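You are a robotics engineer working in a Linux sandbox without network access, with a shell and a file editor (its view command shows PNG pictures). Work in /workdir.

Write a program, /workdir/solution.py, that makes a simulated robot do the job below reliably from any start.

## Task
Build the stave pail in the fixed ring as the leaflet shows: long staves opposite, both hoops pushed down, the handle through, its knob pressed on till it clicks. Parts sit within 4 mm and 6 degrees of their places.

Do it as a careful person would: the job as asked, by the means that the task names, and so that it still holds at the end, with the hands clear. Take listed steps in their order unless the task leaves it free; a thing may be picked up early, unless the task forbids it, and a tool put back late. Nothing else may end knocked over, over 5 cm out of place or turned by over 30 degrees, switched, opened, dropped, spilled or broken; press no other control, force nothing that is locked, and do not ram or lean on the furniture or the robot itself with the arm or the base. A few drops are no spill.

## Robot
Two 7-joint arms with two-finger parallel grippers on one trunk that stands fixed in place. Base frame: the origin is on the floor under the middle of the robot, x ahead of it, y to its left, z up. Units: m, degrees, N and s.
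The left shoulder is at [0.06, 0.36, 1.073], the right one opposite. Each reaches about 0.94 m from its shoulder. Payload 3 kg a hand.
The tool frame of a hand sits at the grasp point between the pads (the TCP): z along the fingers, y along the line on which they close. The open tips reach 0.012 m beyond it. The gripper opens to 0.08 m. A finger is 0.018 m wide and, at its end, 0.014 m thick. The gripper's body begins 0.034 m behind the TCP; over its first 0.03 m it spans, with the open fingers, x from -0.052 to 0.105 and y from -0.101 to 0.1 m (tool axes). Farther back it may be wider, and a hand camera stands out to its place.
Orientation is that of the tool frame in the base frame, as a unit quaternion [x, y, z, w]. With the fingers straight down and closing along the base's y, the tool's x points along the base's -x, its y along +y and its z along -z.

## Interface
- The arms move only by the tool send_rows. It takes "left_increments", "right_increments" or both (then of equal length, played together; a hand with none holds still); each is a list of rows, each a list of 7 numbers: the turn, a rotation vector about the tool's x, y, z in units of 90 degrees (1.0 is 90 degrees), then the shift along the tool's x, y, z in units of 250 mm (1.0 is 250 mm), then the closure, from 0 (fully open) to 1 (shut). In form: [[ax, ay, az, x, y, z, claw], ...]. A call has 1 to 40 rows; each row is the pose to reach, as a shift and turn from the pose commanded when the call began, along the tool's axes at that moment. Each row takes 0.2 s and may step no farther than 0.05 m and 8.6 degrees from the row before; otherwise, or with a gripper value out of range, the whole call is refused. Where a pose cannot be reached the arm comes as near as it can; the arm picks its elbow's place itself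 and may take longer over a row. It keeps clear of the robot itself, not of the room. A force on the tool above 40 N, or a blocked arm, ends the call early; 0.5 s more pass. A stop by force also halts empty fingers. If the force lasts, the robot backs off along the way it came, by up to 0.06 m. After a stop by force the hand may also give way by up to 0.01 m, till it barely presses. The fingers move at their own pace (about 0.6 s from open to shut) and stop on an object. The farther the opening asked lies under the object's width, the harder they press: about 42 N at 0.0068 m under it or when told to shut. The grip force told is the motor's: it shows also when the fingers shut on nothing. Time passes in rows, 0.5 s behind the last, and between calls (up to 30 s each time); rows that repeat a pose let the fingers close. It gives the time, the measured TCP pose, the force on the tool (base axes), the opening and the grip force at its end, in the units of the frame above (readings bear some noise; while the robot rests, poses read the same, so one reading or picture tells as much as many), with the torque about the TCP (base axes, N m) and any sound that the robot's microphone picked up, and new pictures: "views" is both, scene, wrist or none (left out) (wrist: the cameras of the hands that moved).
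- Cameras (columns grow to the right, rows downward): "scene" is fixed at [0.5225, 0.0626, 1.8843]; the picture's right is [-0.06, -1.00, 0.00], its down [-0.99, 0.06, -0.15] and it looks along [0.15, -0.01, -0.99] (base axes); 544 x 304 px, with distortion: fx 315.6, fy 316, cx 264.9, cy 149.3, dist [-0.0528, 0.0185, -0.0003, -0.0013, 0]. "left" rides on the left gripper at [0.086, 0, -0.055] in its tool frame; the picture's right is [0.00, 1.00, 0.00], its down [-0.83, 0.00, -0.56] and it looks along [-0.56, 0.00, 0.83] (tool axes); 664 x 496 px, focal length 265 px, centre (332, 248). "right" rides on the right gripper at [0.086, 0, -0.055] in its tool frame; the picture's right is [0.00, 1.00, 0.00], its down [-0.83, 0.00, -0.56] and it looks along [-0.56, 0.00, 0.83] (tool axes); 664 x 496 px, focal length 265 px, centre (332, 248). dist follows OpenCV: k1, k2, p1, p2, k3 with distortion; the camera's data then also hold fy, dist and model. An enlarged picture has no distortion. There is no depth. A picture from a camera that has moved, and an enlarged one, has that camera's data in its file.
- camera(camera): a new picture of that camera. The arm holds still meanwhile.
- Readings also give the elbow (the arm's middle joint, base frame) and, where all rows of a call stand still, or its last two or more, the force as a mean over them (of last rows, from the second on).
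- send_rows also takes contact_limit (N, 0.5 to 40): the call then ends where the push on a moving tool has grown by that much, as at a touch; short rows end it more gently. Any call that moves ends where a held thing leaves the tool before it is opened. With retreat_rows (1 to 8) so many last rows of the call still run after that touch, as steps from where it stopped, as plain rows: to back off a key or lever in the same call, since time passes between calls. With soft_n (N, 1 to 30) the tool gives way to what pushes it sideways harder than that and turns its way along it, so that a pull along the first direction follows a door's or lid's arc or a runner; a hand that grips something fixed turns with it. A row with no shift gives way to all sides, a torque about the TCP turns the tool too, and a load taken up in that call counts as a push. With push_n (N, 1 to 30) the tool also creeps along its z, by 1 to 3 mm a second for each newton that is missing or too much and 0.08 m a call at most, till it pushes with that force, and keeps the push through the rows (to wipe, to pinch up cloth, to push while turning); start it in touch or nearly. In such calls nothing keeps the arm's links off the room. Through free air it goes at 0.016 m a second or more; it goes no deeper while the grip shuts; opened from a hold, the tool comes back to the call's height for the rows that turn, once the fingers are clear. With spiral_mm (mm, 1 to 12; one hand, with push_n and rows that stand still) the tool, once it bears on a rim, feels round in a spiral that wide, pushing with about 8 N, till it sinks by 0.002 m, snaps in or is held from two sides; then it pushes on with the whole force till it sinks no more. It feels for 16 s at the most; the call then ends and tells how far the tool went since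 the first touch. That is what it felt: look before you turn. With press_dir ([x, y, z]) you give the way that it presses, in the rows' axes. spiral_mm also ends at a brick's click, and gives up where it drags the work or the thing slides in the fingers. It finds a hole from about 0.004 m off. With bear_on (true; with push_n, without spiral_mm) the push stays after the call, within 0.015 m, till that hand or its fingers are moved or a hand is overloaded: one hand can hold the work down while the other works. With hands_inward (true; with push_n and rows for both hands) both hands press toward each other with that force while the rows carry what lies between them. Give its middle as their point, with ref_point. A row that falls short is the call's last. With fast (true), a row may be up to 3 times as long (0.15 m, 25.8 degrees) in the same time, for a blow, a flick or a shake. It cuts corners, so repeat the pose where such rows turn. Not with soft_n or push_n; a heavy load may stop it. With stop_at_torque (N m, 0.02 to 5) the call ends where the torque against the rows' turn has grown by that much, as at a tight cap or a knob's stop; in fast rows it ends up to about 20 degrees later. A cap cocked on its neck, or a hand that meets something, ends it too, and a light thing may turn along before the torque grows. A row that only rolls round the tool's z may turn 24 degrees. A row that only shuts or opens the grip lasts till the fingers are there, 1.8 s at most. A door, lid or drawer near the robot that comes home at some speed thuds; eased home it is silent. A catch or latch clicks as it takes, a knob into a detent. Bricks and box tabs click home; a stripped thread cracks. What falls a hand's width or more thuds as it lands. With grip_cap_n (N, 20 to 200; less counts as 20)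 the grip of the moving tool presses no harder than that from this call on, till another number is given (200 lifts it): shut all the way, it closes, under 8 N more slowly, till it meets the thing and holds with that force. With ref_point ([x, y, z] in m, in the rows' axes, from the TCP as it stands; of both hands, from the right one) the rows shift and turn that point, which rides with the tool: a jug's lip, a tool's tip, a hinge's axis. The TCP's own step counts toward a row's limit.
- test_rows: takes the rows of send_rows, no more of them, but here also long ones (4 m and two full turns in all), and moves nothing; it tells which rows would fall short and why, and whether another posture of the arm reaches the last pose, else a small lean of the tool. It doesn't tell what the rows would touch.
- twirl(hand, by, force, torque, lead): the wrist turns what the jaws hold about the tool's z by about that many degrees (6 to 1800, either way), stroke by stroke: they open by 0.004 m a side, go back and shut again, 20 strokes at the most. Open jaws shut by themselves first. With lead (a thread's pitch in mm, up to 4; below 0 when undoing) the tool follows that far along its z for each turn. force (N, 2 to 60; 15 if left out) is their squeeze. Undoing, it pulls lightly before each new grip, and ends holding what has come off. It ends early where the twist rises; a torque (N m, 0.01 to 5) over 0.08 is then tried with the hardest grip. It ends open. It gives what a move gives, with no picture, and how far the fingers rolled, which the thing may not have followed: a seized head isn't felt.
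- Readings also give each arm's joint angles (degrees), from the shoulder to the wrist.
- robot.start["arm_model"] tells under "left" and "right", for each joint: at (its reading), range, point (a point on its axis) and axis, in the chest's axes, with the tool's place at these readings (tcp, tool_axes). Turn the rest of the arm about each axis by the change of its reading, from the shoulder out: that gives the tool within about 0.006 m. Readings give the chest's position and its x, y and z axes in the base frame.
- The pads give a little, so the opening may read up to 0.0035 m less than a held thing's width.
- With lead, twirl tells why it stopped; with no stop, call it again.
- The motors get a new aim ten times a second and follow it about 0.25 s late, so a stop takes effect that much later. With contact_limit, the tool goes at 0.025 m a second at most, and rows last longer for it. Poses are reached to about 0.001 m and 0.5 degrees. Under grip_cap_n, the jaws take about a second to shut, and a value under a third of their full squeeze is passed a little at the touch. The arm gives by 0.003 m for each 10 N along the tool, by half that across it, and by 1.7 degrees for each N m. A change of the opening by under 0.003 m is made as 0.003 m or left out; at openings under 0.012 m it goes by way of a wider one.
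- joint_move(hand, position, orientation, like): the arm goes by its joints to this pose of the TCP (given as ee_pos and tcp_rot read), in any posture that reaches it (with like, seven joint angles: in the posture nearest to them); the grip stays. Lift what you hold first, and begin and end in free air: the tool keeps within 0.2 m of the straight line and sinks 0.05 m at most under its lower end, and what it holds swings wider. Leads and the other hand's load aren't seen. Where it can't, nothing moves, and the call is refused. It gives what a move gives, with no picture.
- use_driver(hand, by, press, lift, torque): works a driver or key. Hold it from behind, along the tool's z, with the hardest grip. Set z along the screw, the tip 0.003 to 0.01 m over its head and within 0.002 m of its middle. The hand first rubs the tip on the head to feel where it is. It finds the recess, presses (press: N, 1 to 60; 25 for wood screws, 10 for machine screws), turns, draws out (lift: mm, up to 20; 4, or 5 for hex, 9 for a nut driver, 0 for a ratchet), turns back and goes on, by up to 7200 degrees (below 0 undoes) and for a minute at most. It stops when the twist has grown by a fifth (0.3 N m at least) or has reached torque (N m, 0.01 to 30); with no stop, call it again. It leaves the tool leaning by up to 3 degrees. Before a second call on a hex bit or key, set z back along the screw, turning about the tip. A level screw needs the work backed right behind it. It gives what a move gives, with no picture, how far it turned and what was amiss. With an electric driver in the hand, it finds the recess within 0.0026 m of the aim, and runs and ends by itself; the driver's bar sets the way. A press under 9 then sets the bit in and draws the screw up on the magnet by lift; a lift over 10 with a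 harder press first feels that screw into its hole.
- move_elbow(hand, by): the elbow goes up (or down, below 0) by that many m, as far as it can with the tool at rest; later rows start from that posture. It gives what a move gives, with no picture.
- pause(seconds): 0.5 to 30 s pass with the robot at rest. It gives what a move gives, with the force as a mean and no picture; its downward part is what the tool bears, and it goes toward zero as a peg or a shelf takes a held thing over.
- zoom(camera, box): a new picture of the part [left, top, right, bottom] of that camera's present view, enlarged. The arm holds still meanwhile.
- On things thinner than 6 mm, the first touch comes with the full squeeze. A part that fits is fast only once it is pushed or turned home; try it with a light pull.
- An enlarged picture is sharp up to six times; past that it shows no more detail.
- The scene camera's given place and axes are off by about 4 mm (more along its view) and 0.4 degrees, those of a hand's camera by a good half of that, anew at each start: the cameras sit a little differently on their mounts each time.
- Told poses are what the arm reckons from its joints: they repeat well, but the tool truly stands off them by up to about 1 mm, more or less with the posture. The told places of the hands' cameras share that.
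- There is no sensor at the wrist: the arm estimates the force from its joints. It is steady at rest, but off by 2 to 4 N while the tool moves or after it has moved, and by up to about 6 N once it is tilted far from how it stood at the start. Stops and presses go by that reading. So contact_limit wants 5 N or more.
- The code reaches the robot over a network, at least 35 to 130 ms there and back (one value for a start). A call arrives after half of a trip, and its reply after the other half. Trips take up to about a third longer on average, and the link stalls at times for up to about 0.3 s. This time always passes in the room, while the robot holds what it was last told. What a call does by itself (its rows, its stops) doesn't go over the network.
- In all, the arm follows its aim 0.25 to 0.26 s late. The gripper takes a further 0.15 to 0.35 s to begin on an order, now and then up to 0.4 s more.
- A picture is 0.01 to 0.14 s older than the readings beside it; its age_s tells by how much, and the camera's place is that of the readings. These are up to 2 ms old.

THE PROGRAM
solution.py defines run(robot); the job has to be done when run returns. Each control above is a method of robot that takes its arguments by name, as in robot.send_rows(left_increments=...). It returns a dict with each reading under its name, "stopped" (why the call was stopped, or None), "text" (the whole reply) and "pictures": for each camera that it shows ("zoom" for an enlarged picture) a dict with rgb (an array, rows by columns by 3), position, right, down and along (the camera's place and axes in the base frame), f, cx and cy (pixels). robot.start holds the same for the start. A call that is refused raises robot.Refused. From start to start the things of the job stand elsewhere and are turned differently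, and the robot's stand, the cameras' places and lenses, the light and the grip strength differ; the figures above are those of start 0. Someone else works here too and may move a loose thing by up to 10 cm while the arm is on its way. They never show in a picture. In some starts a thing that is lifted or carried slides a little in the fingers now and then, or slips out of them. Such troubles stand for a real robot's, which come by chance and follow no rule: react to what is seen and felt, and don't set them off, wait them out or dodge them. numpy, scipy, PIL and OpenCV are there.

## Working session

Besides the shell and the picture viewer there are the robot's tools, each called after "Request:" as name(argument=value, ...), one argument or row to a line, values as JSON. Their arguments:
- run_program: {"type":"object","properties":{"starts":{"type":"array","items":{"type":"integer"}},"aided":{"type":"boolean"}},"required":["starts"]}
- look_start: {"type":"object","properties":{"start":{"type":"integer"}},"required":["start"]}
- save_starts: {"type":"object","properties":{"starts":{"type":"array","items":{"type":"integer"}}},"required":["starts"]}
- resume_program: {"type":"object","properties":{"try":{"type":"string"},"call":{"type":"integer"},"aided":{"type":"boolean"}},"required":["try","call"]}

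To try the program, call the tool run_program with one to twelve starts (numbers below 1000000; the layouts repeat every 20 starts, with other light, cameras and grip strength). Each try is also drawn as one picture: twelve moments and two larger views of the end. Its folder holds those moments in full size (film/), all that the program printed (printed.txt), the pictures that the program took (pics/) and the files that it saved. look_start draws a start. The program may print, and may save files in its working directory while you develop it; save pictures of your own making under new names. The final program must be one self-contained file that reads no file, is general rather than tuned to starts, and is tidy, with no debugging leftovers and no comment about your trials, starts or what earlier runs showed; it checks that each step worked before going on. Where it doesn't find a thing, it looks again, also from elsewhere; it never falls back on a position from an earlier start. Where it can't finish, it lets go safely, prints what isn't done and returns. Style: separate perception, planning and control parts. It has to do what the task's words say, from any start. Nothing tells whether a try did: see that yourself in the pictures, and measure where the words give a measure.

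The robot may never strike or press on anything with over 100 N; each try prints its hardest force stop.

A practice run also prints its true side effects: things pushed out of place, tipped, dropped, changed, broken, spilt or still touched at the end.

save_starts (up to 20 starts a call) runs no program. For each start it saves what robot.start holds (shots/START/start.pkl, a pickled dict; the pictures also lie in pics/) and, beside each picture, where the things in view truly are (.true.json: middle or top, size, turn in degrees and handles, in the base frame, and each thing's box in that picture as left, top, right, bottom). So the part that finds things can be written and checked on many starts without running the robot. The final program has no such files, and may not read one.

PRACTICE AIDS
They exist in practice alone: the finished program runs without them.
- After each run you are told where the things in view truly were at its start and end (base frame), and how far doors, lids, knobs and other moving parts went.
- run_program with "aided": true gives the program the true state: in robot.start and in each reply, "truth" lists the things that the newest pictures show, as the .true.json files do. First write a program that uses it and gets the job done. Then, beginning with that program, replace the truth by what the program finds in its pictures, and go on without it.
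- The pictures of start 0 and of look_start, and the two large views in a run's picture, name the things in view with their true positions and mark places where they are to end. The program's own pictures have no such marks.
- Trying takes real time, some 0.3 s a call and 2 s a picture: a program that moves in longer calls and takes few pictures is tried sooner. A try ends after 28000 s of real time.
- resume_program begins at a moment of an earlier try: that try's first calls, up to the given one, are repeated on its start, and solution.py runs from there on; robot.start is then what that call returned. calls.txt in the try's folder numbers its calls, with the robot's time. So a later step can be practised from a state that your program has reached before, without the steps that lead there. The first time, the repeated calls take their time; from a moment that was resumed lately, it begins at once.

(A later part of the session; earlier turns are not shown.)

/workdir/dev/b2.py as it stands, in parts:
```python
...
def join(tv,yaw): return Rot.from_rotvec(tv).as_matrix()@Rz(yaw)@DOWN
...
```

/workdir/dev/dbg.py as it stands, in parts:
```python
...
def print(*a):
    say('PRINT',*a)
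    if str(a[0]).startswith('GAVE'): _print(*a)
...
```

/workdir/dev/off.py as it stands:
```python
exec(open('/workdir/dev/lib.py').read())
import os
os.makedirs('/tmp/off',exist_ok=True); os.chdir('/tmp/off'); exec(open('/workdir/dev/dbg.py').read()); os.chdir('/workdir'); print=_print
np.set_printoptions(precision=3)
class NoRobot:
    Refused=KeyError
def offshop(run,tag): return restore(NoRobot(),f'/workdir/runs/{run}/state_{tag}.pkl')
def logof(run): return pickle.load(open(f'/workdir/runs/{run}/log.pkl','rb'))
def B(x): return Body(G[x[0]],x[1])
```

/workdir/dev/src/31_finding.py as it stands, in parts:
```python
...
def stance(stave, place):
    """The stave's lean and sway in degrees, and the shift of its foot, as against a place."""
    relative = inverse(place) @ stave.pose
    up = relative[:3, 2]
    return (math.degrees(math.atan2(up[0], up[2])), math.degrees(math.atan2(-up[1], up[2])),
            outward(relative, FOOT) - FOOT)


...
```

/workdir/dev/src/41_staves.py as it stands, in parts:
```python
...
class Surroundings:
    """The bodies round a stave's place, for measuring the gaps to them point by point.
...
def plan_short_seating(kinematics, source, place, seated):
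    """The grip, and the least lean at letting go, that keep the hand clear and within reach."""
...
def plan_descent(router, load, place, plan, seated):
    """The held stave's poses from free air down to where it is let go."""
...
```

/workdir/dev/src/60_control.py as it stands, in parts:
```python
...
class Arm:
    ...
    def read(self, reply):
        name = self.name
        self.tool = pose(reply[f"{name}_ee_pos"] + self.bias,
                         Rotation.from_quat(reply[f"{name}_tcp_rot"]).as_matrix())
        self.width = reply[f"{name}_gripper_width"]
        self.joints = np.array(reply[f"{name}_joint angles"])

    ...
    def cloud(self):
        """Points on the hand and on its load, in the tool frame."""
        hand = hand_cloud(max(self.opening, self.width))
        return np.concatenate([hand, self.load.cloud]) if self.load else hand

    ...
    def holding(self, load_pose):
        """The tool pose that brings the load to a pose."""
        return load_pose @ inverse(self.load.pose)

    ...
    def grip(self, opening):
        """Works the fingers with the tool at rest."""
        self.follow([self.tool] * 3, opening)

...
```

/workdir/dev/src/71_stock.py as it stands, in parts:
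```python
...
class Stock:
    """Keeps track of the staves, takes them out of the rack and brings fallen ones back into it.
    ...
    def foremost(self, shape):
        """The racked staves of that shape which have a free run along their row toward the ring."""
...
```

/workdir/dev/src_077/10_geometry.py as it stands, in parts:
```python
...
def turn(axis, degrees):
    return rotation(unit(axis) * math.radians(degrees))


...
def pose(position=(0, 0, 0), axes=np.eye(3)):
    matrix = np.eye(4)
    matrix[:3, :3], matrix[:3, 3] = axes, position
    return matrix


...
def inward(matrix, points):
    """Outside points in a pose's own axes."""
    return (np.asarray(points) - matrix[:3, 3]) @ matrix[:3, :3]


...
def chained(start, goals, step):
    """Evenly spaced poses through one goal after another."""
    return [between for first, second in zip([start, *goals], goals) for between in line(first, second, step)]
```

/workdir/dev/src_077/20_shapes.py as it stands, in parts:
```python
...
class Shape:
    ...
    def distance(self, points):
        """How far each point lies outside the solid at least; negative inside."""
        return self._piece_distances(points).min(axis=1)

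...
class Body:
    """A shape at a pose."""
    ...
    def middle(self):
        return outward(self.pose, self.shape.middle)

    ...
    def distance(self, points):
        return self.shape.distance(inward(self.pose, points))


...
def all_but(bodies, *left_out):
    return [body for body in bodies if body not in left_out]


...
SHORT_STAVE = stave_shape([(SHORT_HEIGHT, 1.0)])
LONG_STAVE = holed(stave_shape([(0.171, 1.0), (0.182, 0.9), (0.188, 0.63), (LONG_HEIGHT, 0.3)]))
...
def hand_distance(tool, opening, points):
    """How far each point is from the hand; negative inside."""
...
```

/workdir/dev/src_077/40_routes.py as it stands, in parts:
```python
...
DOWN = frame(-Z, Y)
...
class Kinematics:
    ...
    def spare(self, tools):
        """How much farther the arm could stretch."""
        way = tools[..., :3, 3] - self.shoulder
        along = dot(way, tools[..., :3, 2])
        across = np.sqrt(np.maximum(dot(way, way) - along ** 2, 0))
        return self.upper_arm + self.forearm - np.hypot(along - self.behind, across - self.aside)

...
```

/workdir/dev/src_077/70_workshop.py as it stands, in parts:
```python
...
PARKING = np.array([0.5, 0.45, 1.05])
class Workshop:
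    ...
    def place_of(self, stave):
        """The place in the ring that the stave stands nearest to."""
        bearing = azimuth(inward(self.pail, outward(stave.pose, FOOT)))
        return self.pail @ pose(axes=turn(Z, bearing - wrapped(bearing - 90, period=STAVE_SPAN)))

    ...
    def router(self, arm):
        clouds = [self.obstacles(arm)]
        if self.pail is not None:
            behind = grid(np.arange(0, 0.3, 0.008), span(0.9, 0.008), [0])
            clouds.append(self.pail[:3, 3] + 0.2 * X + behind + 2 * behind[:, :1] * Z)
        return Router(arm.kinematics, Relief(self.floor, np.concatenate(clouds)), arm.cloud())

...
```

```bash
cd /workdir; cat dev/src/60_control.py dev/src/70_workshop.py
```

```text
# ======================================================================================
# Control: one arm with its gripper and camera
# ======================================================================================

class Arm:
    """Drives one arm. `load` is the body that it holds, posed in the tool frame, and `source` is
    the tool's pose when it took that body.

    `bias` and `correction` make up for the errors in the told poses of the arm and its camera.
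    """

    def __init__(self, robot, name):
        self.robot, self.name = robot, name
        start = robot.start
        chest = pose(start["chest position"], np.array(start["chest axes"]).T)
        self.kinematics = Kinematics(start["arm_model"][name], chest)
        picture = start["pictures"][name]
        self.mount = inverse(self.kinematics.first_tool) @ camera_pose(picture)
        self.focal, self.centre = picture["f"], np.array([picture["cx"], picture["cy"]])
        self.picture_size = np.array(picture["rgb"].shape[1::-1])
        self.bias, self.correction = np.zeros(3), np.eye(4)
        self.load = self.source = None
        self.opening = FULL_OPENING
        self.read(start)

    def read(self, reply):
        name = self.name
        self.tool = pose(reply[f"{name}_ee_pos"] + self.bias,
                         Rotation.from_quat(reply[f"{name}_tcp_rot"]).as_matrix())
        self.width = reply[f"{name}_gripper_width"]
        self.joints = np.array(reply[f"{name}_joint angles"])

    @property
    def twist(self):
        return self.kinematics.twist_at(self.joints[6])

    @property
    def camera(self):
        return self.tool @ self.mount @ self.correction

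    def cloud(self):
        """Points on the hand and on its load, in the tool frame."""
        hand = hand_cloud(max(self.opening, self.width))
        return np.concatenate([hand, self.load.cloud]) if self.load else hand

    def held(self):
        return Body(self.load.shape, self.tool @ self.load.pose)

    def holding(self, load_pose):
        """The tool pose that brings the load to a pose."""
        return load_pose @ inverse(self.load.pose)

    def rows(self, poses):
        steps = [inverse(self.tool) @ goal for goal in poses]
        return [[*(Rotation.from_matrix(step[:3, :3]).as_rotvec() / (math.pi / 2)).tolist(),
                 *(step[:3, 3] / 0.25).tolist(), float(1 - self.opening / FULL_OPENING)]
                for step in steps]

    def _send(self, poses, **options):
        reply = self.robot.send_rows(**{f"{self.name}_increments": self.rows(poses)}, **options)
        self.read(reply)
        if "left the tool" in (reply["stopped"] or ""):
            self.load = None
            raise Slipped("it slipped out of the fingers")
        if "out of reach" in reply["text"] and apart(self.tool, poses[-1])[0] > 0.003:
            raise NoWay(f"the {self.name} arm fell short")
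        return reply

    def _calls(self, poses):
        """Cuts a way into calls, each of which begins where the tool then stands."""
        while poses:
            distance, swing = apart(self.tool, poses[0])
            if distance > 0.048 or swing > 8.4:
                poses = line(self.tool, poses[0], 0.04) + poses[1:]
            count = next((k for k, goal in enumerate(poses) if k == 40 or apart(self.tool, goal)[1] > 150),
                         len(poses))
            yield poses[:count]
            poses = poses[count:]

    def follow(self, poses, opening=None):
        """Goes through the poses, where nothing should be met."""
        if opening is not None:
            self.opening = opening
        for part in self._calls(list(poses)):
            stop = self._send(part)["stopped"]
            if stop:
                raise Trouble(f"the {self.name} arm was stopped: {stop}")

    def feel(self, poses, limit=7.0):
        """Goes through the poses till something is touched, and tells whether it was."""
        return any(self._send(part, contact_limit=limit)["stopped"] for part in self._calls(list(poses)))

    def wipe(self, poses, force):
        """Goes through the poses while pressing downward with that force."""
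        self._send(poses, push_n=force, press_dir=(-Z @ self.tool[:3, :3]).tolist())

    def move(self, goal, step=0.015, opening=None):
        self.follow(line(self.tool, goal, step), opening)

    def settle(self, goal):
        """Takes out what is left of the error after a longer move."""
        for _ in range(3):
            distance, swing = apart(self.tool, goal)
            if distance < 0.0003 and swing < 0.2:
                return
            self.follow(line(self.tool, goal, 0.015) + [goal])

    def grip(self, opening):
        """Works the fingers with the tool at rest."""
        self.follow([self.tool] * 3, opening)

    def look(self, around=None):
        """A view from the hand's camera; enlarged, if there are points that it should frame."""
        if around is None:
            picture = self.robot.camera(camera=self.name)["pictures"][self.name]
        else:
            points = inward(self.camera, around)
            pixels = self.centre + self.focal * points[:, :2] / np.maximum(points[:, 2:], 0.02)
            low, high = pixels.min(axis=0), pixels.max(axis=0)
            share = np.clip(np.max((high - low + 16) / self.picture_size), 1 / 6, 1)
            size = share * self.picture_size
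            corner = np.clip((low + high - size) / 2, 0, self.picture_size - size)
            box = np.rint(np.r_[corner, corner + size]).astype(int).tolist()
            picture = self.robot.zoom(camera=self.name, box=box)["pictures"]["zoom"]
        camera = shifted(camera_pose(picture), self.bias) @ self.correction
        return View(picture, camera, Body(finger_shape(self.width), self.tool))

    def calibrate(self, bias, correction):
        self.tool = shifted(self.tool, bias - self.bias)
        self.kinematics.shoulder = self.kinematics.shoulder + bias - self.bias
        self.bias, self.correction = bias, correction

    def relax(self):
        """Brings an elbow that has wandered back up; the tool has to be in free air."""
        if abs(self.joints[2]) > 15:
            upright = self.joints * [0.5, 1, 0, 1, 0, 1, 1]
            self.read(self.robot.joint_move(
                hand=self.name, position=(self.tool[:3, 3] - self.bias).tolist(), like=upright.tolist(),
                orientation=Rotation.from_matrix(self.tool[:3, :3]).as_quat().tolist()))


def shift_together(robot, shifts):
    """Shifts both hands at once, each by its own small vector, and returns the robot's reply."""
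    reply = robot.send_rows(**{f"{arm.name}_increments": arm.rows([shifted(arm.tool, shift)] * 2)
                               for arm, shift in shifts.items()})
    for arm in shifts:
        arm.read(reply)
    return reply


# ======================================================================================
# The job: what is known of the table, and moves over it
# ======================================================================================

ATTEMPTS = 6
PARKING = np.array([0.5, 0.45, 1.05])


class Workshop:
    """The two arms, and what has been seen of the table."""

    def __init__(self, robot):
        self.robot = robot
        self.left, self.right = self.arms = Arm(robot, "left"), Arm(robot, "right")
        self.floor = min(PARKING[2], *(arm.tool[2, 3] for arm in self.arms)) - 0.04
        self.tint = self.pail = self.rack = self.rest = None
        self.base, self.loose, self.fitted = [], [], []
        self.slots, self.racked, self.strays, self.seated = [], [], [], []
        self.keep_out = np.zeros((0, 3))

    @property
    def table_height(self):
        return self.pail[2, 3] + RING_FOOT

    def bodies(self, *left_out):
        return all_but([*self.base, self.rack, self.rest, *self.loose, *self.racked, *self.strays, *self.seated,
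                        *self.fitted], None, *left_out)

    def place_of(self, stave):
        """The place in the ring that the stave stands nearest to."""
        bearing = azimuth(inward(self.pail, outward(stave.pose, FOOT)))
        return self.pail @ pose(axes=turn(Z, bearing - wrapped(bearing - 90, period=STAVE_SPAN)))

    def other(self, arm):
        return self.left if arm is self.right else self.right

    def obstacles(self, arm):
        """Points on all that the hand has to keep off."""
        other = self.other(arm)
        return np.concatenate([self.keep_out, outward(other.tool, other.cloud()), cloud_of(self.bodies())])

    @contextlib.contextmanager
    def keeping_out_of(self, points):
        """Counts the points among the obstacles for a while."""
        self.keep_out = points
        try:
            yield
        finally:
            self.keep_out = np.zeros((0, 3))

    def router(self, arm):
        clouds = [self.obstacles(arm)]
        if self.pail is not None:
            behind = grid(np.arange(0, 0.3, 0.008), span(0.9, 0.008), [0])
            clouds.append(self.pail[:3, 3] + 0.2 * X + behind + 2 * behind[:, :1] * Z)
        return Router(arm.kinematics, Relief(self.floor, np.concatenate(clouds)), arm.cloud())

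    def travel(self, arm, goal, opening=None):
        """Takes the hand through free air to the goal."""
        if opening is not None and opening < arm.opening:
            arm.grip(opening)
        arm.opening = arm.opening if opening is None else opening
        self.get_clear(arm)
        arm.follow(self.router(arm).route(arm.tool, arm.twist, goal))
        arm.settle(goal)

    def get_clear(self, arm):
        """Draws a hand that stands among things up and back till it is in free air."""
        router = self.router(arm)
        if router.relief.clears(shifted(arm.tool, 0.003 * Z), router.cloud):
            return
        options = []
        for way in [Z] if arm.load else [-arm.tool[:3, 2], unit(Z - arm.tool[:3, 2]), Z]:
            tools = np.array([shifted(arm.tool, distance * way) for distance in np.arange(0.01, 0.2, 0.01)])
            free = router.relief.clears(tools, router.cloud) & (arm.kinematics.spare(tools) > 0)
            if free.any():
                tools = tools[:free.argmax() + 1]
                gap = arm.kinematics.gaps(tools, arm.opening, self.obstacles(arm)).min()
                options.append(Option(0.01 * len(tools) + 30 * shortfall(gap, 0.004), tools[-1]))
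        if options:
            arm.move(cheapest(options).pose)

    def hover_over(self, arm, goal, opening, way=None, least=0.035):
        """The nearest pose in free air from which the goal is reached in a straight line."""
        way = -goal[:3, 2] if way is None else way
        router = self.router(arm)
        for distance in np.arange(least, 0.2, 0.005):
            hover = shifted(goal, distance * way)
            if router.relief.clears(shifted(hover, -0.002 * Z), hand_cloud(opening)):
                return hover
        raise NoWay("there is no room for the hand")

    def park(self, arm):
        goal = pose(PARKING * [1, np.sign(arm.kinematics.shoulder[1]), 1], DOWN)
        if apart(arm.tool, goal)[0] > 0.01:
            self.travel(arm, goal)
            arm.relax()

    def view(self, arm, target, direction, distance, twist=None, around=None, level=None):
        """Looks at the target from as near to the wished viewpoint as the arm gets."""
        self.get_clear(arm)
        if not arm.load:
            arm.opening = FULL_OPENING
        twist = arm.twist if twist is None else twist
        self.travel(arm, self.router(arm).viewpoint(arm.mount, target, direction, distance, twist, level))
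        return arm.look(around)

    def views_of(self, arm, target, distance, leans, around=None):
        """Views from above, one after another for as long as they are wanted.

        Each leans so far toward the arm's shoulder and so far to the side. Those that the arm
        has no way to are left out.
        """
        home = unit((arm.kinematics.shoulder - target) * [1, 1, 0])
        for toward, aside in leans:
            with contextlib.suppress(NoWay):
                yield self.view(arm, target, Z + toward * home + aside * np.cross(Z, home), distance, 0, around)

    def wide_views(self, arm, target):
        return self.views_of(arm, target, 0.42, ((0.1, 0), (0.7, 0), (0.4, 0.4), (0.4, -0.4)))

    # ---------------------------------------------------------------- getting to know the table

    def survey(self):
        self.find_pail()
        self.floor = self.table_height + RACK_HEIGHT + 0.01
        with self.keeping_out_of(outward(self.rack.pose, grid(span(0.135, 0.01), span(0.135, 0.01), [0.21]))):
            for arm in self.arms:
                self.calibrate(arm)
            self.find_staves()
        self.floor = self.table_height + RACK_HEIGHT
        self.find_small_parts()

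    def find_pail(self):
        self.park(self.right)
        middle = np.r_[WORK_AREA.mean(axis=0), TABLE_HEIGHTS.mean()]
        for view in self.wide_views(self.left, middle):
            self.tint = measure_table_tint(view)
            pail = find_pail(view, self.tint)
            if pail is not None:
                self.set_pail(pail)
                rack = find_rack(view, self.tint, pail)
                if rack:
                    self.rack = rack
                    return
        raise Trouble("the ring and the rack were not found")

    def set_pail(self, pail):
        self.pail = pail
        self.base = [Body(RING, pail), Body(BOTTOM, pail)]

    def calibrate(self, arm):
        """Measures the errors of the arm and its camera, by looking at the bottom from all round."""
        self.park(self.other(arm))
        target = outward(self.pail, BOTTOM_THICKNESS * Z)
        home = unit((arm.kinematics.shoulder - target) * [1, 1, 0])
        way = np.sign(arm.kinematics.twist_range.mean())
        side = way * np.cross(Z, home)
        views = [self.view(arm, target, Z + lean, distance, way * twist, self.base[0].cloud)
                 for lean, distance, twist in (
                     (home, 0.4, 0), (0.3 * home - 0.4 * side, 0.25, -85), (0.1 * home, 0.19, 0),
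                     (0.8 * home, 0.2, 0), (0.3 * home + 0.4 * side, 0.25, 85), (0.2 * home, 0.33, 170))]
        pail, correction = calibrate(views, self.pail)
        if arm is self.left:
            self.set_pail(upright_pail(pail))
        arm.calibrate(self.pail[:3, 3] - pail[:3, 3], correction)

    def find_staves(self):
        arm, views = self.right, []
        target = self.rack.middle + 0.11 * Z
        frame_points = np.concatenate([self.keep_out, self.rack.cloud])
        for lean, twist in ((0 * X, 150), (0.3 * Y, 60), (0 * X, -20), (-0.5 * X, 0), (-0.4 * Y, 70)):
            views.append(self.view(arm, target, Z + lean, 0.28, twist, frame_points))
            rack = find_rack(views[-1], self.tint, self.pail) if len(views) >= 3 else None
            if rack:
                try:
                    self.rack, self.racked = rack, find_racked_staves(views, rack)
                    self.slots = [Body(stave.shape, stave.pose) for stave in self.racked]
                    return
                except Trouble as trouble:
                    print(f"{trouble}; looking again")
        raise Trouble("the staves were not found")

    def find_small_parts(self):
        """Notes the handle with its rest and the knob, which lie where a fallen stave may have to be picked up."""
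        self.park(self.right)
        for shape in (HANDLE, KNOB):
            with contextlib.suppress(Trouble):
                body, _ = self.locate(self.left, shape)
                self.loose.append(body)
                if shape is HANDLE:
                    axis = body.pose[:3, 2]
                    self.rest = Body(REST, pose(body.pose[:3, 3], frame(axis, np.cross(axis, Z))))

    def locate(self, arm, shape):
        """Finds a loose part on the table, and makes sure of it from nearby. Returns the last view too."""
        self.loose = [body for body in self.loose if body.shape is not shape]
        variants = resting_poses(shape, self.table_height)
        target = self.pail[:3, 3] + 0.2 * unit(arm.kinematics.shoulder * Y) - 0.1 * X
        for wide in self.wide_views(arm, target):
            for rough in footprints(wide, self.tint, variants, 3, self.bodies()):
                around = padded(rough.cloud, 0.03 + 0.15 * shape.radius)
                views = list(self.views_of(arm, rough.middle, 0.16 + shape.radius, ((0.7, 0), (0.1, 0)), around))
                body = views and refind_resting(views, variants, rough.middle, 0.01, self.bodies())
                if body:
                    return body, views[-1]
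        raise Trouble("it is nowhere to be seen")

    # ---------------------------------------------------------------- holding things

    def fetch(self, arm, shape, grips_on, goals, opening, widths):
        """Picks a loose part off the table, again and again if it has been moved or slips away."""
        for _ in range(ATTEMPTS):
            body, view = self.locate(arm, shape)
            grip = plan_transfer(arm.kinematics, body, grips_on(body), goals, opening,
                                 self.obstacles(arm), clutter(view, self.tint))
            try:
                self.travel(arm, self.hover_over(arm, body.pose @ grip, opening, Z, 0.05), opening)
                body = refind_resting([arm.look(body.cloud)], [body], body.middle, 0.006, self.bodies())
                if not body:
                    raise Trouble("it is no longer where it lay")
                self.close_in(arm, body.pose @ grip, Z)
                self.take(arm, body, widths)
                self.check_load(arm)
                return
            except Trouble as trouble:
                print(f"Picking up a part: {trouble}")
                self.put_back(arm, opening)
        raise Trouble("it could not be picked up")

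    def choose_goal(self, arm, goals, opening):
        """The row of poses, among the goals for the load, that the arm manages best."""
        goal = plan_goal(arm.kinematics, arm.tool, inverse(arm.load.pose), goals, opening, self.obstacles(arm))
        if goal.pose is None:
            raise Trouble("as it is held, its place is out of reach")
        return goal.pose

    @staticmethod
    def close_in(arm, goal, way):
        """Brings the open fingers round a thing, coming from that way."""
        arm.feel(chained(arm.tool, [shifted(goal, 0.025 * way), goal], 0.005), 9)
        if apart(arm.tool, goal)[0] > 0.003:
            raise Trouble("the fingers met something")

    def take(self, arm, body, widths):
        """Shuts the fingers on the body and lifts it."""
        arm.grip(0.0)
        if not widths[0] < arm.width < widths[1]:
            raise Trouble("the fingers did not close on it")
        arm.load, arm.source = Body(body.shape, inverse(arm.tool) @ body.pose), arm.tool
        arm.move(shifted(arm.tool, 0.06 * Z), 0.012)
        if arm.width < widths[0]:
            arm.load = None
            raise Slipped("it slipped out of the fingers")

    def check_load(self, arm, watchers=()):
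        """Sees how the load lies in the hand by now, if it shows; also through other hands' cameras."""
        views = [hand.look(padded(arm.held().cloud, 0.005)) for hand in (arm, *watchers)]
        arm.load = refind_held(views, arm.tool, arm.load, self.bodies()) or arm.load

    def put_back(self, arm, opening):
        """Sets a load down where it was taken, or else on what lies below it, and opens the fingers."""
        if arm.load and arm.source is None:
            arm.feel(line(arm.tool, shifted(arm.tool, (self.table_height - arm.held().cloud[:, 2].min()) * Z), 0.005))
        elif arm.load:
            self.travel(arm, shifted(arm.source, 0.06 * Z))
            arm.feel(line(arm.tool, shifted(arm.source, 0.001 * Z), 0.005))
        arm.grip(opening)
        arm.load = None

    def leave(self):
        """Sets down what the hands still hold, and takes them clear of the work."""
        for arm in self.arms[::-1]:
            try:
                if arm.load:
                    self.put_back(arm, min(arm.width + 0.018, FULL_OPENING))
                self.park(arm)
            except (Trouble, self.robot.Refused) as trouble:
                print(f"The {arm.name} hand could not be taken clear: {trouble}")
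```

```bash
cd /workdir; cat > /tmp/t50.py <<'EOF'
exec(open('/workdir/dev/off.py').read())
import glob
for run in sorted(glob.glob('/workdir/runs/07[78]_*')):
    run=os.path.basename(run)
    try: shop=offshop(run,'s2')
    except Exception as e: print(run,'x'); continue
    L=logof(run); call=CALLS[0]
    e=next(e for e in L if e['fn']=='refind_held' and e['views'][0]['call']>call)
    if e['out'] is None: continue
    arm=shop.left if e['views'][0]['arm']=='left' else shop.right
    tool=e['views'][0]['tool']; arm.load=Body(SHORT_STAVE,e['out']); arm.tool=tool; arm.opening=0
    shop.right.tool=pose(PARKING*[1,-1,1],DOWN)
    place=shop.pail@pose(axes=turn(Z,-54)); around=Surroundings(shop.seated,place)
    src=min((s for s in shop.racked if s.shape is SHORT_STAVE),key=lambda s:-s.middle[1])
    cands=[(plan_short_seating(arm.kinematics,s.pose,place,around),s) for s in Stock(shop,[]).foremost(SHORT_STAVE)]
    plan,s=min(cands,key=lambda c:c[0].cost)
    shop.racked=all_but(shop.racked,s)
    try: way=plan_descent(shop.router(arm),arm.load,place,plan,around)
    except Trouble as t: print(run,t); continue
    long=min(shop.seated,key=lambda b:b.middle[1])
    print(run,'cost %.0f lean %.1f sway %.1f'%(plan.cost,plan.lean,plan.sway),'long',np.round(stance(long,shop.place_of(long))[:2],1))
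    out=[]
    W=chained(way[0],way[1:],0.002)
    for st in W[::4]:
        t=arm.holding(st); b=Body(SHORT_STAVE,st)
        out.append('%d:%.1f/%.1f'%((st[2,3]-place[2,3])*1e3,hand_distance(t,0.012,long.cloud).min()*1e3,min(long.distance(b.cloud).min(),b.distance(long.cloud).min())*1e3))
    print('  ',' '.join(out))
EOF
timeout 500 python3 /tmp/t50.py 2>&1 | cut -c1-420
```

```text
077_start100 as it is held, there is no way down to the stave's place
077_start101 cost 24 lean -6.7 sway -1.9 long [0.  0.1]
   63:52.3/19.4 63:47.0/15.4 63:42.4/13.4 63:38.6/11.3 63:34.9/9.4 63:31.5/8.3 60:29.3/7.7 52:28.5/7.6 45:25.3/7.0 38:22.0/5.6 31:16.0/4.3 23:11.4/2.7 17:8.6/1.9 10:6.8/1.2 3:3.1/1.3
077_start102 cost 31 lean -6.9 sway -1.9 long [0.1 0.1]
   92:62.1/18.1 92:57.8/14.7 92:54.1/12.2 92:50.4/9.9 92:47.0/8.8 92:43.2/7.6 89:39.2/7.1 81:35.6/7.1 74:31.9/7.0 66:29.5/7.0 59:28.6/7.0 51:27.8/7.0 44:24.6/6.3 37:20.8/4.9 31:15.2/3.6 24:11.6/2.3 18:8.0/1.4 11:6.7/0.5 4:3.3/0.4
077_start103 cost 28 lean -6.6 sway -1.9 long [-0.   0.2]
   63:52.3/20.2 63:47.0/16.2 63:42.4/13.8 63:38.6/11.8 63:34.9/9.8 63:31.4/8.6 60:29.2/8.0 52:28.4/8.0 45:25.1/7.3 38:21.5/5.9 31:15.8/4.6 25:12.2/3.1 18:8.6/2.3 11:6.9/1.4 4:3.8/1.2
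077_start104 cost 36 lean -6.7 sway -1.8 long [-0.1  0.2]
   168:116.6/18.7 168:113.9/14.3 168:111.3/12.9 168:108.7/11.7 168:106.2/10.5 166:102.7/9.5 159:96.0/8.4 152:89.4/8.1 145:82.9/7.8 137:76.6/7.5 130:70.4/7.3 123:64.1/7.1 115:58.1/7.0 108:52.5/6.9 101:47.4/6.9 93:42.9/6.8 86:39.4/6.8 78:35.5/6.8 71:32.7/6.8 64:31.2/6.7 56:29.8/6.4 49:26.3/6.0 41:20.8/4.4 34:14.3/3.2 28:10.9/2.1 21:7.5/1.2 15:7.0/-0.1 7:4.8/-0.3 0:1.7/-0.1
077_start93 cost 38 lean -6.7 sway -1.8 long [-0. -0.]
   154:103.4/17.8 154:100.6/12.8 154:97.8/11.2 154:95.0/10.1 154:92.3/8.9 152:88.7/7.9 145:82.2/7.6 137:75.8/7.3 130:69.6/7.1 123:63.3/6.9 115:57.2/6.8 108:51.5/6.7 101:46.2/6.6 93:41.5/6.6 86:37.7/6.5 78:34.5/6.5 71:31.6/6.5 64:30.1/6.5 56:28.9/6.4 49:25.8/5.9 41:21.0/4.3 34:14.9/3.2 27:11.6/2.3 21:8.3/1.4 15:7.5/0.1 7:5.4/-0.2 1:1.9/0.1
077_start94 cost 32 lean -6.8 sway -1.9 long [0.2 0.1]
   63:51.1/19.7 63:45.7/16.4 63:41.1/14.2 63:37.3/11.6 63:33.6/9.5 63:30.2/8.3 59:28.1/7.7 51:27.1/7.7 44:24.1/7.0 37:19.8/5.6 30:14.5/4.3 24:10.8/2.7 18:7.2/1.7 11:6.1/0.8 3:2.7/0.8
077_start95 cost 32 lean -6.6 sway -1.9 long [0.  0.1]
   64:51.6/20.4 64:46.3/15.8 64:41.7/13.4 64:37.9/11.2 64:34.2/9.0 64:30.8/7.8 60:28.5/7.2 52:27.7/7.2 45:24.5/6.5 38:20.5/5.1 31:15.1/3.9 25:11.4/2.6 19:7.9/1.6 11:6.7/0.7 4:3.0/0.6
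077_start96 cost 25 lean -6.7 sway -1.9 long [0.  0.1]
   63:51.7/19.5 63:46.3/16.2 63:41.7/13.8 63:37.9/11.6 63:34.2/9.5 63:30.8/8.4 59:28.7/7.8 52:27.9/7.7 45:24.8/7.0 37:21.0/5.7 31:15.5/4.3 25:11.7/3.0 18:8.3/2.1 11:7.1/1.1 4:3.5/1.0
077_start97 cost 24 lean -6.7 sway -1.9 long [0.1 0.1]
   63:51.9/20.5 63:46.5/17.2 63:41.9/15.1 63:38.1/12.7 63:34.4/10.8 63:30.9/9.7 59:28.9/9.1 52:28.1/9.0 44:24.9/8.3 37:21.2/6.9 31:15.8/5.5 25:12.1/4.1 18:8.6/3.2 11:7.1/2.3 4:3.6/2.2
077_start98 cost 25 lean -6.9 sway -1.9 long [0.1 0.1]
   63:51.3/19.1 63:46.0/15.6 63:41.4/13.6 63:37.6/11.3 63:33.9/9.3 63:30.6/8.2 59:28.4/7.6 52:27.8/7.6 45:24.6/6.9 38:21.1/5.5 31:15.6/4.3 25:12.0/2.8 18:8.4/1.9 11:7.0/1.1 4:3.6/1.0
077_start99 as it is held, there is no way down to the stave's place
078_start99 cost 25 lean -7.1 sway -2.0 long [-0.   0.1]
   51:37.1/19.3 51:36.4/14.9 51:35.9/11.7 51:32.6/8.0 47:28.0/5.1 40:21.6/3.3 33:16.5/2.1 26:13.2/1.1 20:11.1/0.5 14:11.0/-0.8 6:8.6/-1.2 0:4.7/-1.5
```

```bash
cd /workdir; grep -h "=== seat -54" runs/07[78]_*/dbg.txt; cat > /tmp/t51.py <<'EOF'
exec(open('/workdir/dev/off.py').read())
run='078_start99'
shop=offshop(run,'s2'); print(CALLS, len(shop.seated))
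L=logof(run)
for e in L:
    if e['fn']=='refind_held' and 590<e['views'][0]['call']<625:
        v=e['views'][0]; print(v['call'],v['tool'][:3,3]*1e3,v['tool'][:3,2],v['tool'][:3,0],shop.left.kinematics.spare(v['tool']))
EOF
python3 /tmp/t51.py; ls runs/078_start99; cat dev/src/40_routes.py
```

```text
[393] === seat -54 left cost 0.9
[225] === seat -54 left cost 24.3
[228] === seat -54 left cost 30.6
[228] === seat -54 left cost 27.7
[227] === seat -54 left cost 35.9
[265] === seat -54 left cost 37.6
[220] === seat -54 left cost 31.6
[222] === seat -54 left cost 31.7
[227] === seat -54 left cost 25.3
[228] === seat -54 left cost 23.7
[388] === seat -54 left cost 24.6
[577] === seat -54 left cost 30.4
[1119] === seat -54 left cost 24.6
[1119] 2
595 [ 834.7   25.2 1043.7] [ 0.28  -0.059 -0.958] [-0.773 -0.606 -0.189] 0.0033330767349473156
597 [852.3  62.9 925.2] [ 0.24  -0.005 -0.971] [-0.774 -0.604 -0.189] 0.005089987001480667
603 [851.9  61.2 924.9] [ 0.231 -0.02  -0.973] [-0.774 -0.61  -0.171] 0.004238487753738696
609 [853.4  59.9 926.2] [ 0.237 -0.017 -0.971] [-0.768 -0.615 -0.176] 0.003148371270568995
615 [851.   63.2 925.9] [ 0.238 -0.007 -0.971] [-0.769 -0.613 -0.184] 0.005978616900665479
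621 [853.9  60.7 924.6] [ 0.232 -0.015 -0.973] [-0.768 -0.616 -0.174] 0.0019736822155561606
calls.txt
dbg.txt
film
film.png
log.pkl
pics
printed.txt
solution.py
state_1.pkl
state_p209.pkl
state_p288.pkl
state_p366.pkl
state_p718.pkl
state_p802.pkl
state_p983.pkl
state_r1070.pkl
state_r288.pkl
state_r366.pkl
state_r473.pkl
state_r709.pkl
state_r792.pkl
state_r973.pkl
state_s0.pkl
state_s1.pkl
state_s2.pkl
state_s3.pkl
state_s4.pkl
state_s5.pkl
state_s6.pkl
state_s7.pkl
state_s8.pkl
state_s9.pkl
# ======================================================================================
# Planning: what an arm can reach, and its ways through free air
# ======================================================================================

DOWN = frame(-Z, Y)


def poses_of(coordinates):
    """Tool poses from rows of (x, y, z, tilt about x, tilt about y, yaw from DOWN)."""
    coordinates = np.atleast_2d(coordinates)
    tilts = Rotation.from_rotvec(coordinates[:, 3:] * [1, 1, 0])
    yaws = Rotation.from_rotvec(coordinates[:, 3:] * [0, 0, 1])
    poses = np.tile(np.eye(4), (len(coordinates), 1, 1))
    poses[:, :3, :3] = (tilts * yaws).as_matrix() @ DOWN
    poses[:, :3, 3] = coordinates[:, :3]
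    return poses


def effort(first, second):
    """The length of a way between coordinates, with turns counted in and heights counted double."""
    return np.linalg.norm((second - first) * [1, 1, 2, 0.25, 0.25, 0.2], axis=-1)


class Kinematics:
    """One arm's reach with its elbow up. Its twist is the hand's turn on the wrist, in degrees."""

    def __init__(self, model, chest):
        points = outward(chest, model["point"])
        axes = np.array(model["axis"]) @ chest[:3, :3].T
        self.first_tool = chest @ pose(model["tcp"], frame(*np.array(model["tool_axes"])[[2, 1]]))
        self.shoulder = points[0]
        self.upper_arm = np.linalg.norm(points[3] - points[0])
        self.forearm = np.linalg.norm(points[4] - points[3])
        self.crook = math.acos(abs(unit(points[4] - points[3]) @ unit(axes[4])))
        wrist = inward(self.first_tool, points[5])
        self.behind, self.aside = -wrist[2], math.hypot(*wrist[:2])
        self.sense = -np.sign(axes[6] @ self.first_tool[:3, 2])
        self.twist_zero = azimuth(wrist) - self.sense * model["at"][6]
        self.twist_range = np.sort(self.twist_at(np.array(model["range"][6])))

    def twist_at(self, last_joint):
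        return self.twist_zero + self.sense * last_joint

    def spare(self, tools):
        """How much farther the arm could stretch."""
        way = tools[..., :3, 3] - self.shoulder
        along = dot(way, tools[..., :3, 2])
        across = np.sqrt(np.maximum(dot(way, way) - along ** 2, 0))
        return self.upper_arm + self.forearm - np.hypot(along - self.behind, across - self.aside)

    def _posture(self, tools):
        """The way from the hand's stem to the wrist, and the forearm's direction."""
        z = tools[..., :3, 2]
        stem = tools[..., :3, 3] - self.behind * z - self.shoulder
        forearm = unit(stem)
        for _ in range(3):
            side = -unit(forearm - z * dot(forearm, z)[..., None])
            wrist = stem + self.aside * side
            length = np.linalg.norm(wrist, axis=-1)
            cosine = (self.forearm ** 2 + length ** 2 - self.upper_arm ** 2) / (2 * self.forearm * length)
            dip = (np.arccos(np.clip(cosine, -1, 1)) + self.crook)[..., None]
            ahead = unit(wrist)
            forearm = ahead * np.cos(dip) - unit(Z - ahead * ahead[..., 2:]) * np.sin(dip)
        return side, forearm

    def wrist_angles(self, tools):
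        """The twist, the bend between forearm and hand, and that bend's roll from downward."""
        side, forearm = self._posture(tools)
        z = tools[..., :3, 2]
        twist = np.degrees(np.arctan2(dot(side, tools[..., :3, 1]), dot(side, tools[..., :3, 0])))
        roll = angle(np.cross(forearm, z), np.cross(forearm, -Z))
        return wrapped(twist, self.twist_range.mean()), angle(forearm, z), roll

    def wrist_distance(self, tool, points):
        """How far each point is from the wrist, which bulges out on one side."""
        side, forearm = self._posture(tool)
        wrist = tool[:3, 3] - self.behind * tool[:3, 2] + self.aside * side
        bulge = wrist + WRIST_BULGE * unit(np.cross(tool[:3, 2], forearm))
        return np.linalg.norm(points[:, None] - [wrist, bulge], axis=2).min(axis=1) - WRIST_RADIUS

    def gaps(self, tools, opening, points):
        """How near the hand or its wrist comes to each point, on its way through the poses."""
        gaps = np.full(len(points), 1.0)
        for tool in tools:
            near = (np.abs(inward(tool, points) - [0.03, 0, -0.14]) < [0.11, 0.13, 0.18]).all(axis=1)
            gaps[near] = np.minimum(gaps[near], hand_distance(tool, opening, points[near]))
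            gaps = np.minimum(gaps, self.wrist_distance(tool, points))
        return gaps

    def twist_room(self, tools):
        """Degrees left to the end of the twist, with what a swing of the elbow adds."""
        twist = self.wrist_angles(tools)[0]
        swing = np.interp(self.spare(tools), [0.0, 0.03], [-4.0, 10.0])
        return np.minimum(twist - self.twist_range[0], self.twist_range[1] - twist) + swing

    def ease(self, tools):
        """Above zero where the arm is neither stretched, twisted to its end nor straight at the wrist."""
        _, bend, roll = self.wrist_angles(tools)
        return np.min([(self.spare(tools) - 0.002) / 0.002, self.twist_room(tools) / 3,
                       (bend - 20) / 20, (130 - roll) / 20], axis=0)

    def coordinates(self, tool, twist=None):
        """The inverse of poses_of, with the yaw counted the way that the wrist can go."""
        tilt = unit(np.cross(-Z, tool[:3, 2])) * math.radians(angle(-Z, tool[:3, 2]))
        yaw = azimuth((rotation(-tilt) @ tool[:3, :3] @ DOWN.T)[:, 0])
        leaning = [np.r_[tool[:3, 3], share * tilt[:2], math.radians(yaw)] for share in np.linspace(0, 1, 8)]
        twists = self.wrist_angles(poses_of(leaning))[0]
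        by_tilt = wrapped(np.diff(twists)).sum()
        upright = (twists[-1] if twist is None else twist) - by_tilt
        yaw = wrapped(yaw, upright + azimuth(tool[:3, 3] - self.shoulder))
        return np.r_[tool[:3, 3], tilt[:2], math.radians(yaw)]


class Relief:
    """The heights of all that stands above a floor."""

    CELL, CORNER, CELLS = 0.004, np.array([0.0, -1.0]), (400, 500)

    def __init__(self, floor, points):
        self.heights, self._grown = np.full(self.CELLS, floor, np.float32), {}
        np.maximum.at(self.heights, self._cells(points), points[:, 2])

    def _cells(self, points):
        cells = np.rint((points[..., :2] - self.CORNER) / self.CELL).astype(int)
        cells = np.clip(cells, 0, np.array(self.CELLS) - 1)
        return cells[..., 0], cells[..., 1]

    def clears(self, tools, cloud, clearance=0.012):
        """Whether a cloud that rides on the tool stays above everything, and so far beside it, for each pose."""
        if clearance not in self._grown:
            size = 2 * round(clearance / self.CELL) + 1
            disc = cv2.getStructuringElement(cv2.MORPH_ELLIPSE, (size, size))
            self._grown[clearance] = cv2.dilate(self.heights, disc) + 0.008
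        points = carried(tools, cloud)
        return (points[..., 2] > self._grown[clearance][self._cells(points)]).all(axis=-1)


class Router:
    """Finds ways and viewpoints for a hand with all that it carries."""

    def __init__(self, kinematics, relief, cloud):
        self.kinematics, self.relief, self.cloud = kinematics, relief, cloud
        self.random = np.random.default_rng(0)

    def admits(self, tools):
        return (self.kinematics.ease(tools) > 0) & self.relief.clears(tools, self.cloud)

    def _is_open(self, start, goal):
        count = max(2, math.ceil(effort(start, goal) / 0.012))
        tools = poses_of(np.linspace(start, goal, count + 1))
        ease, twists = self.kinematics.ease(tools), self.kinematics.wrist_angles(tools)[0]
        return (ease.min() >= min(0, ease[0], ease[-1]) and np.abs(np.diff(twists)).max() < 30
                and self.relief.clears(tools[1:-1], self.cloud).all())

    def _corners(self, start, goal):
        """The coordinates to go by, so that all legs are open; two at most, if that can be."""
        def length(vias):
            return sum(map(effort, (start, *vias), (*vias, goal)))

        if self._is_open(start, goal):
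            return ()
        straight = np.r_[np.arange(0.02, 0.25, 0.02)[:, None] * Z,
                         revolved([(0.04, 0), (0.08, 0), (0.08, 0.015)], range(0, 360, 15))] @ np.eye(3, 6)
        for spread in (0.5, 1.0, 2.0):
            shares = np.repeat(self.random.choice([0, 0, 0.25, 0.5, 0.75, 1, 1], (900, 2)), 3, axis=1)
            noise = self.random.normal(size=(900, 6)) * [0.05, 0.05, 0.05, 0.15, 0.15, 0.3]
            noise[::2, 2] += 0.04
            noise[1::2, 2:5] *= 0.1
            vias = start + shares * (goal - start) + spread * noise
            vias = sorted(vias[self.admits(poses_of(vias))], key=lambda via: length([via]))[:200]
            beside = np.r_[start + straight, goal + straight]
            firsts, lasts, single = [], [], []
            for via in sorted([*vias, *beside[self.admits(poses_of(beside))]], key=lambda via: length([via])):
                from_start, to_goal = self._is_open(start, via), self._is_open(via, goal)
                firsts += [via] * int(from_start)
                lasts += [via] * int(to_goal)
                if from_start and to_goal:
                    single = [(via,)]
                    break
            for corners in sorted([*single, *itertools.product(firsts[:40], lasts[:25])], key=length)[:300] + single:
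                if len(corners) == 1 or self._is_open(*corners):
                    return corners
        return self._detour(start, goal)

    def _detour(self, start, goal):
        """Any number of coordinates to go by, found by growing ways from both ends till they meet."""
        trees = [[start]], [[goal]]
        for turn_of in (0, 1) * 3000:
            grown, other = trees[turn_of], trees[1 - turn_of]
            way = grown[int(len(grown) * math.sqrt(self.random.random()))]
            via = way[-1] + self.random.normal(size=6) * [0.02, 0.02, 0.02, 0.08, 0.08, 0.12] + 0.01 * np.eye(6)[2]
            if self.admits(poses_of(via))[0] and self._is_open(way[-1], via):
                grown.append([*way, via])
                rest = other[effort(via, np.array([each[-1] for each in other])).argmin()]
                if self._is_open(via, rest[-1]):
                    return self._shortened([*grown[-1], *rest[::-1]][::1 - 2 * turn_of])[1:-1]
        raise NoWay("there is no free way for the hand")

    def _shortened(self, corners):
        if len(corners) < 3:
            return corners
        farthest = next((k for k in range(len(corners) - 1, 1, -1) if self._is_open(corners[0], corners[k])), 1)
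        return [corners[0], *self._shortened(corners[farthest:])]

    def route(self, start, twist, goal):
        """The poses of a free way, spaced as rows."""
        ends = [self.kinematics.coordinates(start, twist), self.kinematics.coordinates(goal)]
        corners = [ends[0], *self._corners(*ends), ends[1]]
        poses = []
        for first, second in zip(corners, corners[1:]):
            way = second - first
            count = math.ceil(max(np.linalg.norm(way[:3]) / 0.04,
                                  (np.linalg.norm(way[3:5]) + abs(way[5])) / math.radians(8), 1))
            poses += list(poses_of(np.linspace(first, second, count + 1)[1:]))
        return poses

    def way_into_the_open(self, tool):
        """The shortest level shift, not away from the robot, that takes the hand out from among things; or None."""
        shifts = []
        for degrees in range(100, 261, 10):
            run = np.arange(0, 0.14, 0.005)[:, None] * (turn(Z, degrees) @ X)
            tools = np.array([shifted(tool, shift - 0.003 * Z) for shift in run])
            passable = self.relief.clears(tools, self.cloud, 0.004) & (self.kinematics.spare(tools) > 0.002)
            shifts += list(run[np.logical_and.accumulate(passable) & self.relief.clears(tools, self.cloud, 0.024)])
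        return min(shifts, key=np.linalg.norm, default=None)

    def viewpoint(self, mount, target, direction, distance, twist, level=None):
        """The free tool pose that comes nearest to the wish.

        The camera is to stand at that distance and in that direction from the target, with the
        direction `level`, if one is given, running across its picture.
        """
        count = 6000
        directions = unit(unit(direction) + self.random.normal(size=(count, 3))
                          * self.random.choice([0.03, 0.15, 0.4], (count, 1)))
        distances = distance * np.exp(self.random.choice([-0.15, 0, 0, 0.15, 0.3, 0.5], count))
        sides = unit(np.cross(directions, self.random.normal(size=(count, 3))))
        cameras = np.tile(np.eye(4), (count, 1, 1))
        cameras[:, :3, :3] = np.stack([np.cross(directions, sides), sides, -directions], axis=-1)
        cameras[:, :3, 3] = target + directions * distances[:, None]
        tools = cameras @ inverse(mount)
        twists, bends, rolls = self.kinematics.wrist_angles(tools)
        costs = ((angle(directions, direction) / 15) ** 2 + (np.log(distances / distance) / 0.25) ** 2
                 + ((twists - twist) / 50) ** 2)
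        if level is not None:
            costs += (wrapped(angle(cameras[:, :3, 0], level), period=180) / 8) ** 2
        easy = ((self.kinematics.spare(tools) > 0.008) & (self.kinematics.twist_room(tools) > 20)
                & (bends > 35) & (bends < 140) & (rolls < 70))
        for tool in tools[easy][np.argsort(costs[easy])]:
            if self.relief.clears(shifted(tool, -0.01 * Z), self.cloud):
                return tool
        raise NoWay("the camera cannot get a look at it")
```

```bash
cd /workdir; cat > /tmp/t51.py <<'EOF'
exec(open('/workdir/dev/off.py').read())
def show(run,tag,call,add=False):
    shop=offshop(run,tag); L=logof(run)
    if add:
        shop.seated.append(Body(LONG_STAVE,shop.pail@pose(axes=turn(Z,-90)))); shop.racked=[s for s in shop.racked if s.shape is SHORT_STAVE]
    e=next(e for e in L if e['fn']=='refind_held' and e['views'][0]['call']>=(call or CALLS[0]))
    arm=shop.left
    tool=e['views'][0]['tool']; arm.load=Body(SHORT_STAVE,e['out']); arm.tool=tool; arm.opening=0
    shop.right.tool=pose(PARKING*[1,-1,1],DOWN)
    place=shop.pail@pose(axes=turn(Z,-54)); around=Surroundings(shop.seated,place)
    cands=[(plan_short_seating(arm.kinematics,s.pose,place,around),s) for s in Stock(shop,[]).foremost(SHORT_STAVE)]
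    plan,s=min(cands,key=lambda c:c[0].cost)
    shop.racked=all_but(shop.racked,s)
    way=plan_descent(shop.router(arm),arm.load,place,plan,around)
    long=min(shop.seated,key=lambda b:b.middle[1])
    print(run,'cost %.1f lean %.1f sway %.1f rise %.1f'%(plan.cost,plan.lean,plan.sway,plan.rise*1e3),plan.grip[:3,3]*1e3,'now',tool[:3,3]*1e3)
    for st in way:
        t=arm.holding(st); b=Body(SHORT_STAVE,st); l,s,f=stance(b,place)
        d=long.distance(b.cloud); k=d.argmin()
        print('  lean %.1f sway %.1f foot %s tcp %s spare %.1f hand %.1f stave %.1f at %s'%(l,s,f*1e3,t[:3,3]*1e3,arm.kinematics.spare(t)*1e3,hand_distance(t,0.012,long.cloud).min()*1e3,d.min()*1e3,inward(long.pose,b.cloud[k])*1e3))
np.set_printoptions(precision=1,suppress=True)
show('078_start99','s1',595,True)
show('077_start104','s2',0)
show('077_start96','s2',0)
EOF
python3 /tmp/t51.py
```

```text
078_start99 cost 24.8 lean -6.9 sway -1.9 rise 9.0 [ 68.1   5.7 127. ] now [ 834.7   25.2 1043.7]
  lean -8.3 sway 1.7 foot [-41.9  28.6 150. ] tcp [ 840.6  110.  1029.3] spare 27.0 hand 95.2 stave 31.9 at [ 29.9  26.4 149.6]
  lean -8.3 sway 1.7 foot [ -1.4   8.9 150. ] tcp [ 848.4   65.7 1029.3] spare 5.0 hand 78.3 stave 7.5 at [ 60.5  27.3 170.9]
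  lean -8.1 sway 1.4 foot [ -1.2   9.5 135. ] tcp [ 849.8   65.8 1014.4] spare 5.0 hand 65.9 stave 7.1 at [ 58.   26.1 171.2]
  lean -7.8 sway 1.1 foot [ -1.  10. 120.] tcp [851.1  65.9 999.5] spare 5.0 hand 54.1 stave 7.1 at [ 56.   25.5 168.4]
  lean -7.7 sway 0.8 foot [ -0.9  10.6 105. ] tcp [852.3  66.2 984.5] spare 5.0 hand 44.0 stave 7.1 at [ 61.6  27.1 172.7]
  lean -7.5 sway 0.6 foot [-0.7 11.  90. ] tcp [853.3  66.3 969.6] spare 5.0 hand 36.8 stave 7.1 at [ 59.6  26.6 169.8]
  lean -7.4 sway 0.4 foot [-0.6 11.4 75. ] tcp [854.2  66.5 954.6] spare 5.0 hand 31.5 stave 7.0 at [ 55.2  25.1 169.6]
  lean -7.2 sway 0.3 foot [-0.6 11.6 60. ] tcp [854.7  66.4 939.7] spare 5.0 hand 28.3 stave 7.1 at [ 53.9  24.7 163.6]
  lean -6.2 sway 1.2 foot [-0.6  9.4 45. ] tcp [852.6  62.3 925.2] spare 5.0 hand 18.5 stave 4.4 at [ 58.2  23.3 142.6]
  lean -6.7 sway -0.3 foot [ 0.9  4.3 33. ] tcp [851.3  60.8 912.8] spare 5.0 hand 11.1 stave 2.1 at [ 60.8  21.7 128.1]
  lean -7.4 sway -2.3 foot [ 0.9  0.2 25. ] tcp [850.4  62.  904.2] spare 5.0 hand 8.9 stave 0.7 at [ 63.3  21.  116.5]
  lean -7.1 sway -1.9 foot [ 0.8  0.  17. ] tcp [850.   61.  896.4] spare 5.0 hand 6.4 stave 0.2 at [ 64.   20.7 108.4]
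  lean -7.2 sway -2.1 foot [ 0.7 -0.   9. ] tcp [850.1  61.5 888.4] spare 5.0 hand 2.6 stave 0.4 at [64.4 21.1 95.9]
077_start104 cost 35.9 lean -6.7 sway -1.8 rise 9.0 [ 68.1   6.4 127. ] now [ 842.8  109.2 1027.7]
  lean -8.3 sway 3.0 foot [-40.2  26.6 180. ] tcp [ 837.9  106.4 1058.1] spare 24.8 hand 117.3 stave 27.6 at [ 32.6  25.9 179.3]
  lean -8.3 sway 3.0 foot [ -4.3   9.  180. ] tcp [ 844.8   67.  1058.1] spare 5.0 hand 104.4 stave 10.5 at [ 67.1  31.2 178.6]
  lean -8.0 sway 2.6 foot [ -4.1   9.6 165. ] tcp [ 846.4   67.  1043.3] spare 5.0 hand 91.1 stave 8.4 at [ 59.9  27.5 174.8]
  lean -7.6 sway 2.3 foot [ -4.   10.1 150. ] tcp [ 847.8   67.1 1028.4] spare 5.0 hand 78.2 stave 7.6 at [ 58.1  26.6 171. ]
  lean -7.3 sway 2.0 foot [ -3.9  10.7 135. ] tcp [ 849.2   67.2 1013.5] spare 5.0 hand 65.7 stave 7.1 at [ 55.8  25.4 171.4]
  lean -7.1 sway 1.8 foot [ -3.8  11.3 120. ] tcp [850.5  67.4 998.6] spare 5.0 hand 53.9 stave 7.1 at [ 53.9  24.7 168.6]
  lean -6.9 sway 1.5 foot [ -3.7  11.9 105. ] tcp [851.6  67.7 983.7] spare 5.0 hand 44.0 stave 7.0 at [ 59.8  26.3 172.8]
  lean -6.7 sway 1.3 foot [-3.7 12.5 90. ] tcp [852.7  68.  968.8] spare 5.0 hand 36.4 stave 6.9 at [ 57.9  25.8 169.9]
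  lean -6.6 sway 1.2 foot [-3.7 13.1 75. ] tcp [853.6  68.3 953.8] spare 5.0 hand 31.6 stave 7.0 at [ 56.2  25.4 165.6]
  lean -6.3 sway 1.2 foot [-3.8 13.1 60. ] tcp [853.9  67.9 939. ] spare 5.0 hand 27.6 stave 7.2 at [ 56.4  25.6 150.6]
  lean -5.2 sway 2.3 foot [-3.3 11.  45. ] tcp [851.8  63.1 924.4] spare 5.0 hand 16.6 stave 4.1 at [ 60.3  23.7 135.4]
  lean -6.0 sway 0.9 foot [-0.   5.9 33. ] tcp [851.   60.4 912.1] spare 5.0 hand 8.7 stave 1.8 at [ 61.2  21.4 128.1]
  lean -7.1 sway -1.8 foot [ 0.9  0.2 25. ] tcp [850.   61.4 903.3] spare 5.0 hand 7.0 stave -0.1 at [ 64.2  20.5 116.6]
  lean -7.1 sway -1.7 foot [ 0.8  0.  17. ] tcp [849.8  61.2 895.3] spare 5.0 hand 4.8 stave -0.3 at [ 64.3  20.3 108.6]
  lean -7.2 sway -2.1 foot [ 0.7 -0.   9. ] tcp [850.1  62.  887.2] spare 5.0 hand 1.6 stave -0.0 at [65.  20.9 93.2]
077_start96 cost 25.3 lean -6.7 sway -1.9 rise 9.0 [ 68.1   5.  127. ] now [846.3 101.4 940.4]
  lean -8.5 sway -0.3 foot [-35.1  28.6  75. ] tcp [846.1 107.5 954.5] spare 26.9 hand 53.2 stave 30.2 at [35.4 30.8 75.4]
  lean -8.5 sway -0.3 foot [ 5.4  8.8 75. ] tcp [853.9  63.2 954.5] spare 5.0 hand 29.0 stave 7.9 at [ 59.2  27.3 169.5]
  lean -8.4 sway -0.5 foot [ 5.7  9.  60. ] tcp [854.6  63.  939.6] spare 5.0 hand 26.5 stave 7.8 at [ 56.8  26.4 169.3]
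  lean -7.7 sway 0.1 foot [ 5.9  7.4 45. ] tcp [853.3  60.  925. ] spare 5.0 hand 17.9 stave 5.1 at [ 55.8  23.3 167.4]
  lean -6.9 sway -0.5 foot [ 2.6  3.9 33. ] tcp [850.4  60.1 913.3] spare 5.0 hand 10.4 stave 2.8 at [ 59.4  22.  142.9]
  lean -7.2 sway -2.1 foot [ 0.9  0.2 25. ] tcp [848.8  61.6 905. ] spare 5.0 hand 8.0 stave 1.4 at [ 63.5  21.8 116.5]
  lean -6.9 sway -1.9 foot [ 0.8  0.  17. ] tcp [848.5  60.9 897.1] spare 5.0 hand 6.1 stave 0.9 at [ 64.1  21.6 108.4]
  lean -7.1 sway -2.1 foot [0.7 0.  9. ] tcp [848.7  61.5 889. ] spare 5.0 hand 2.3 stave 1.1 at [ 63.7  21.6 100.5]
```

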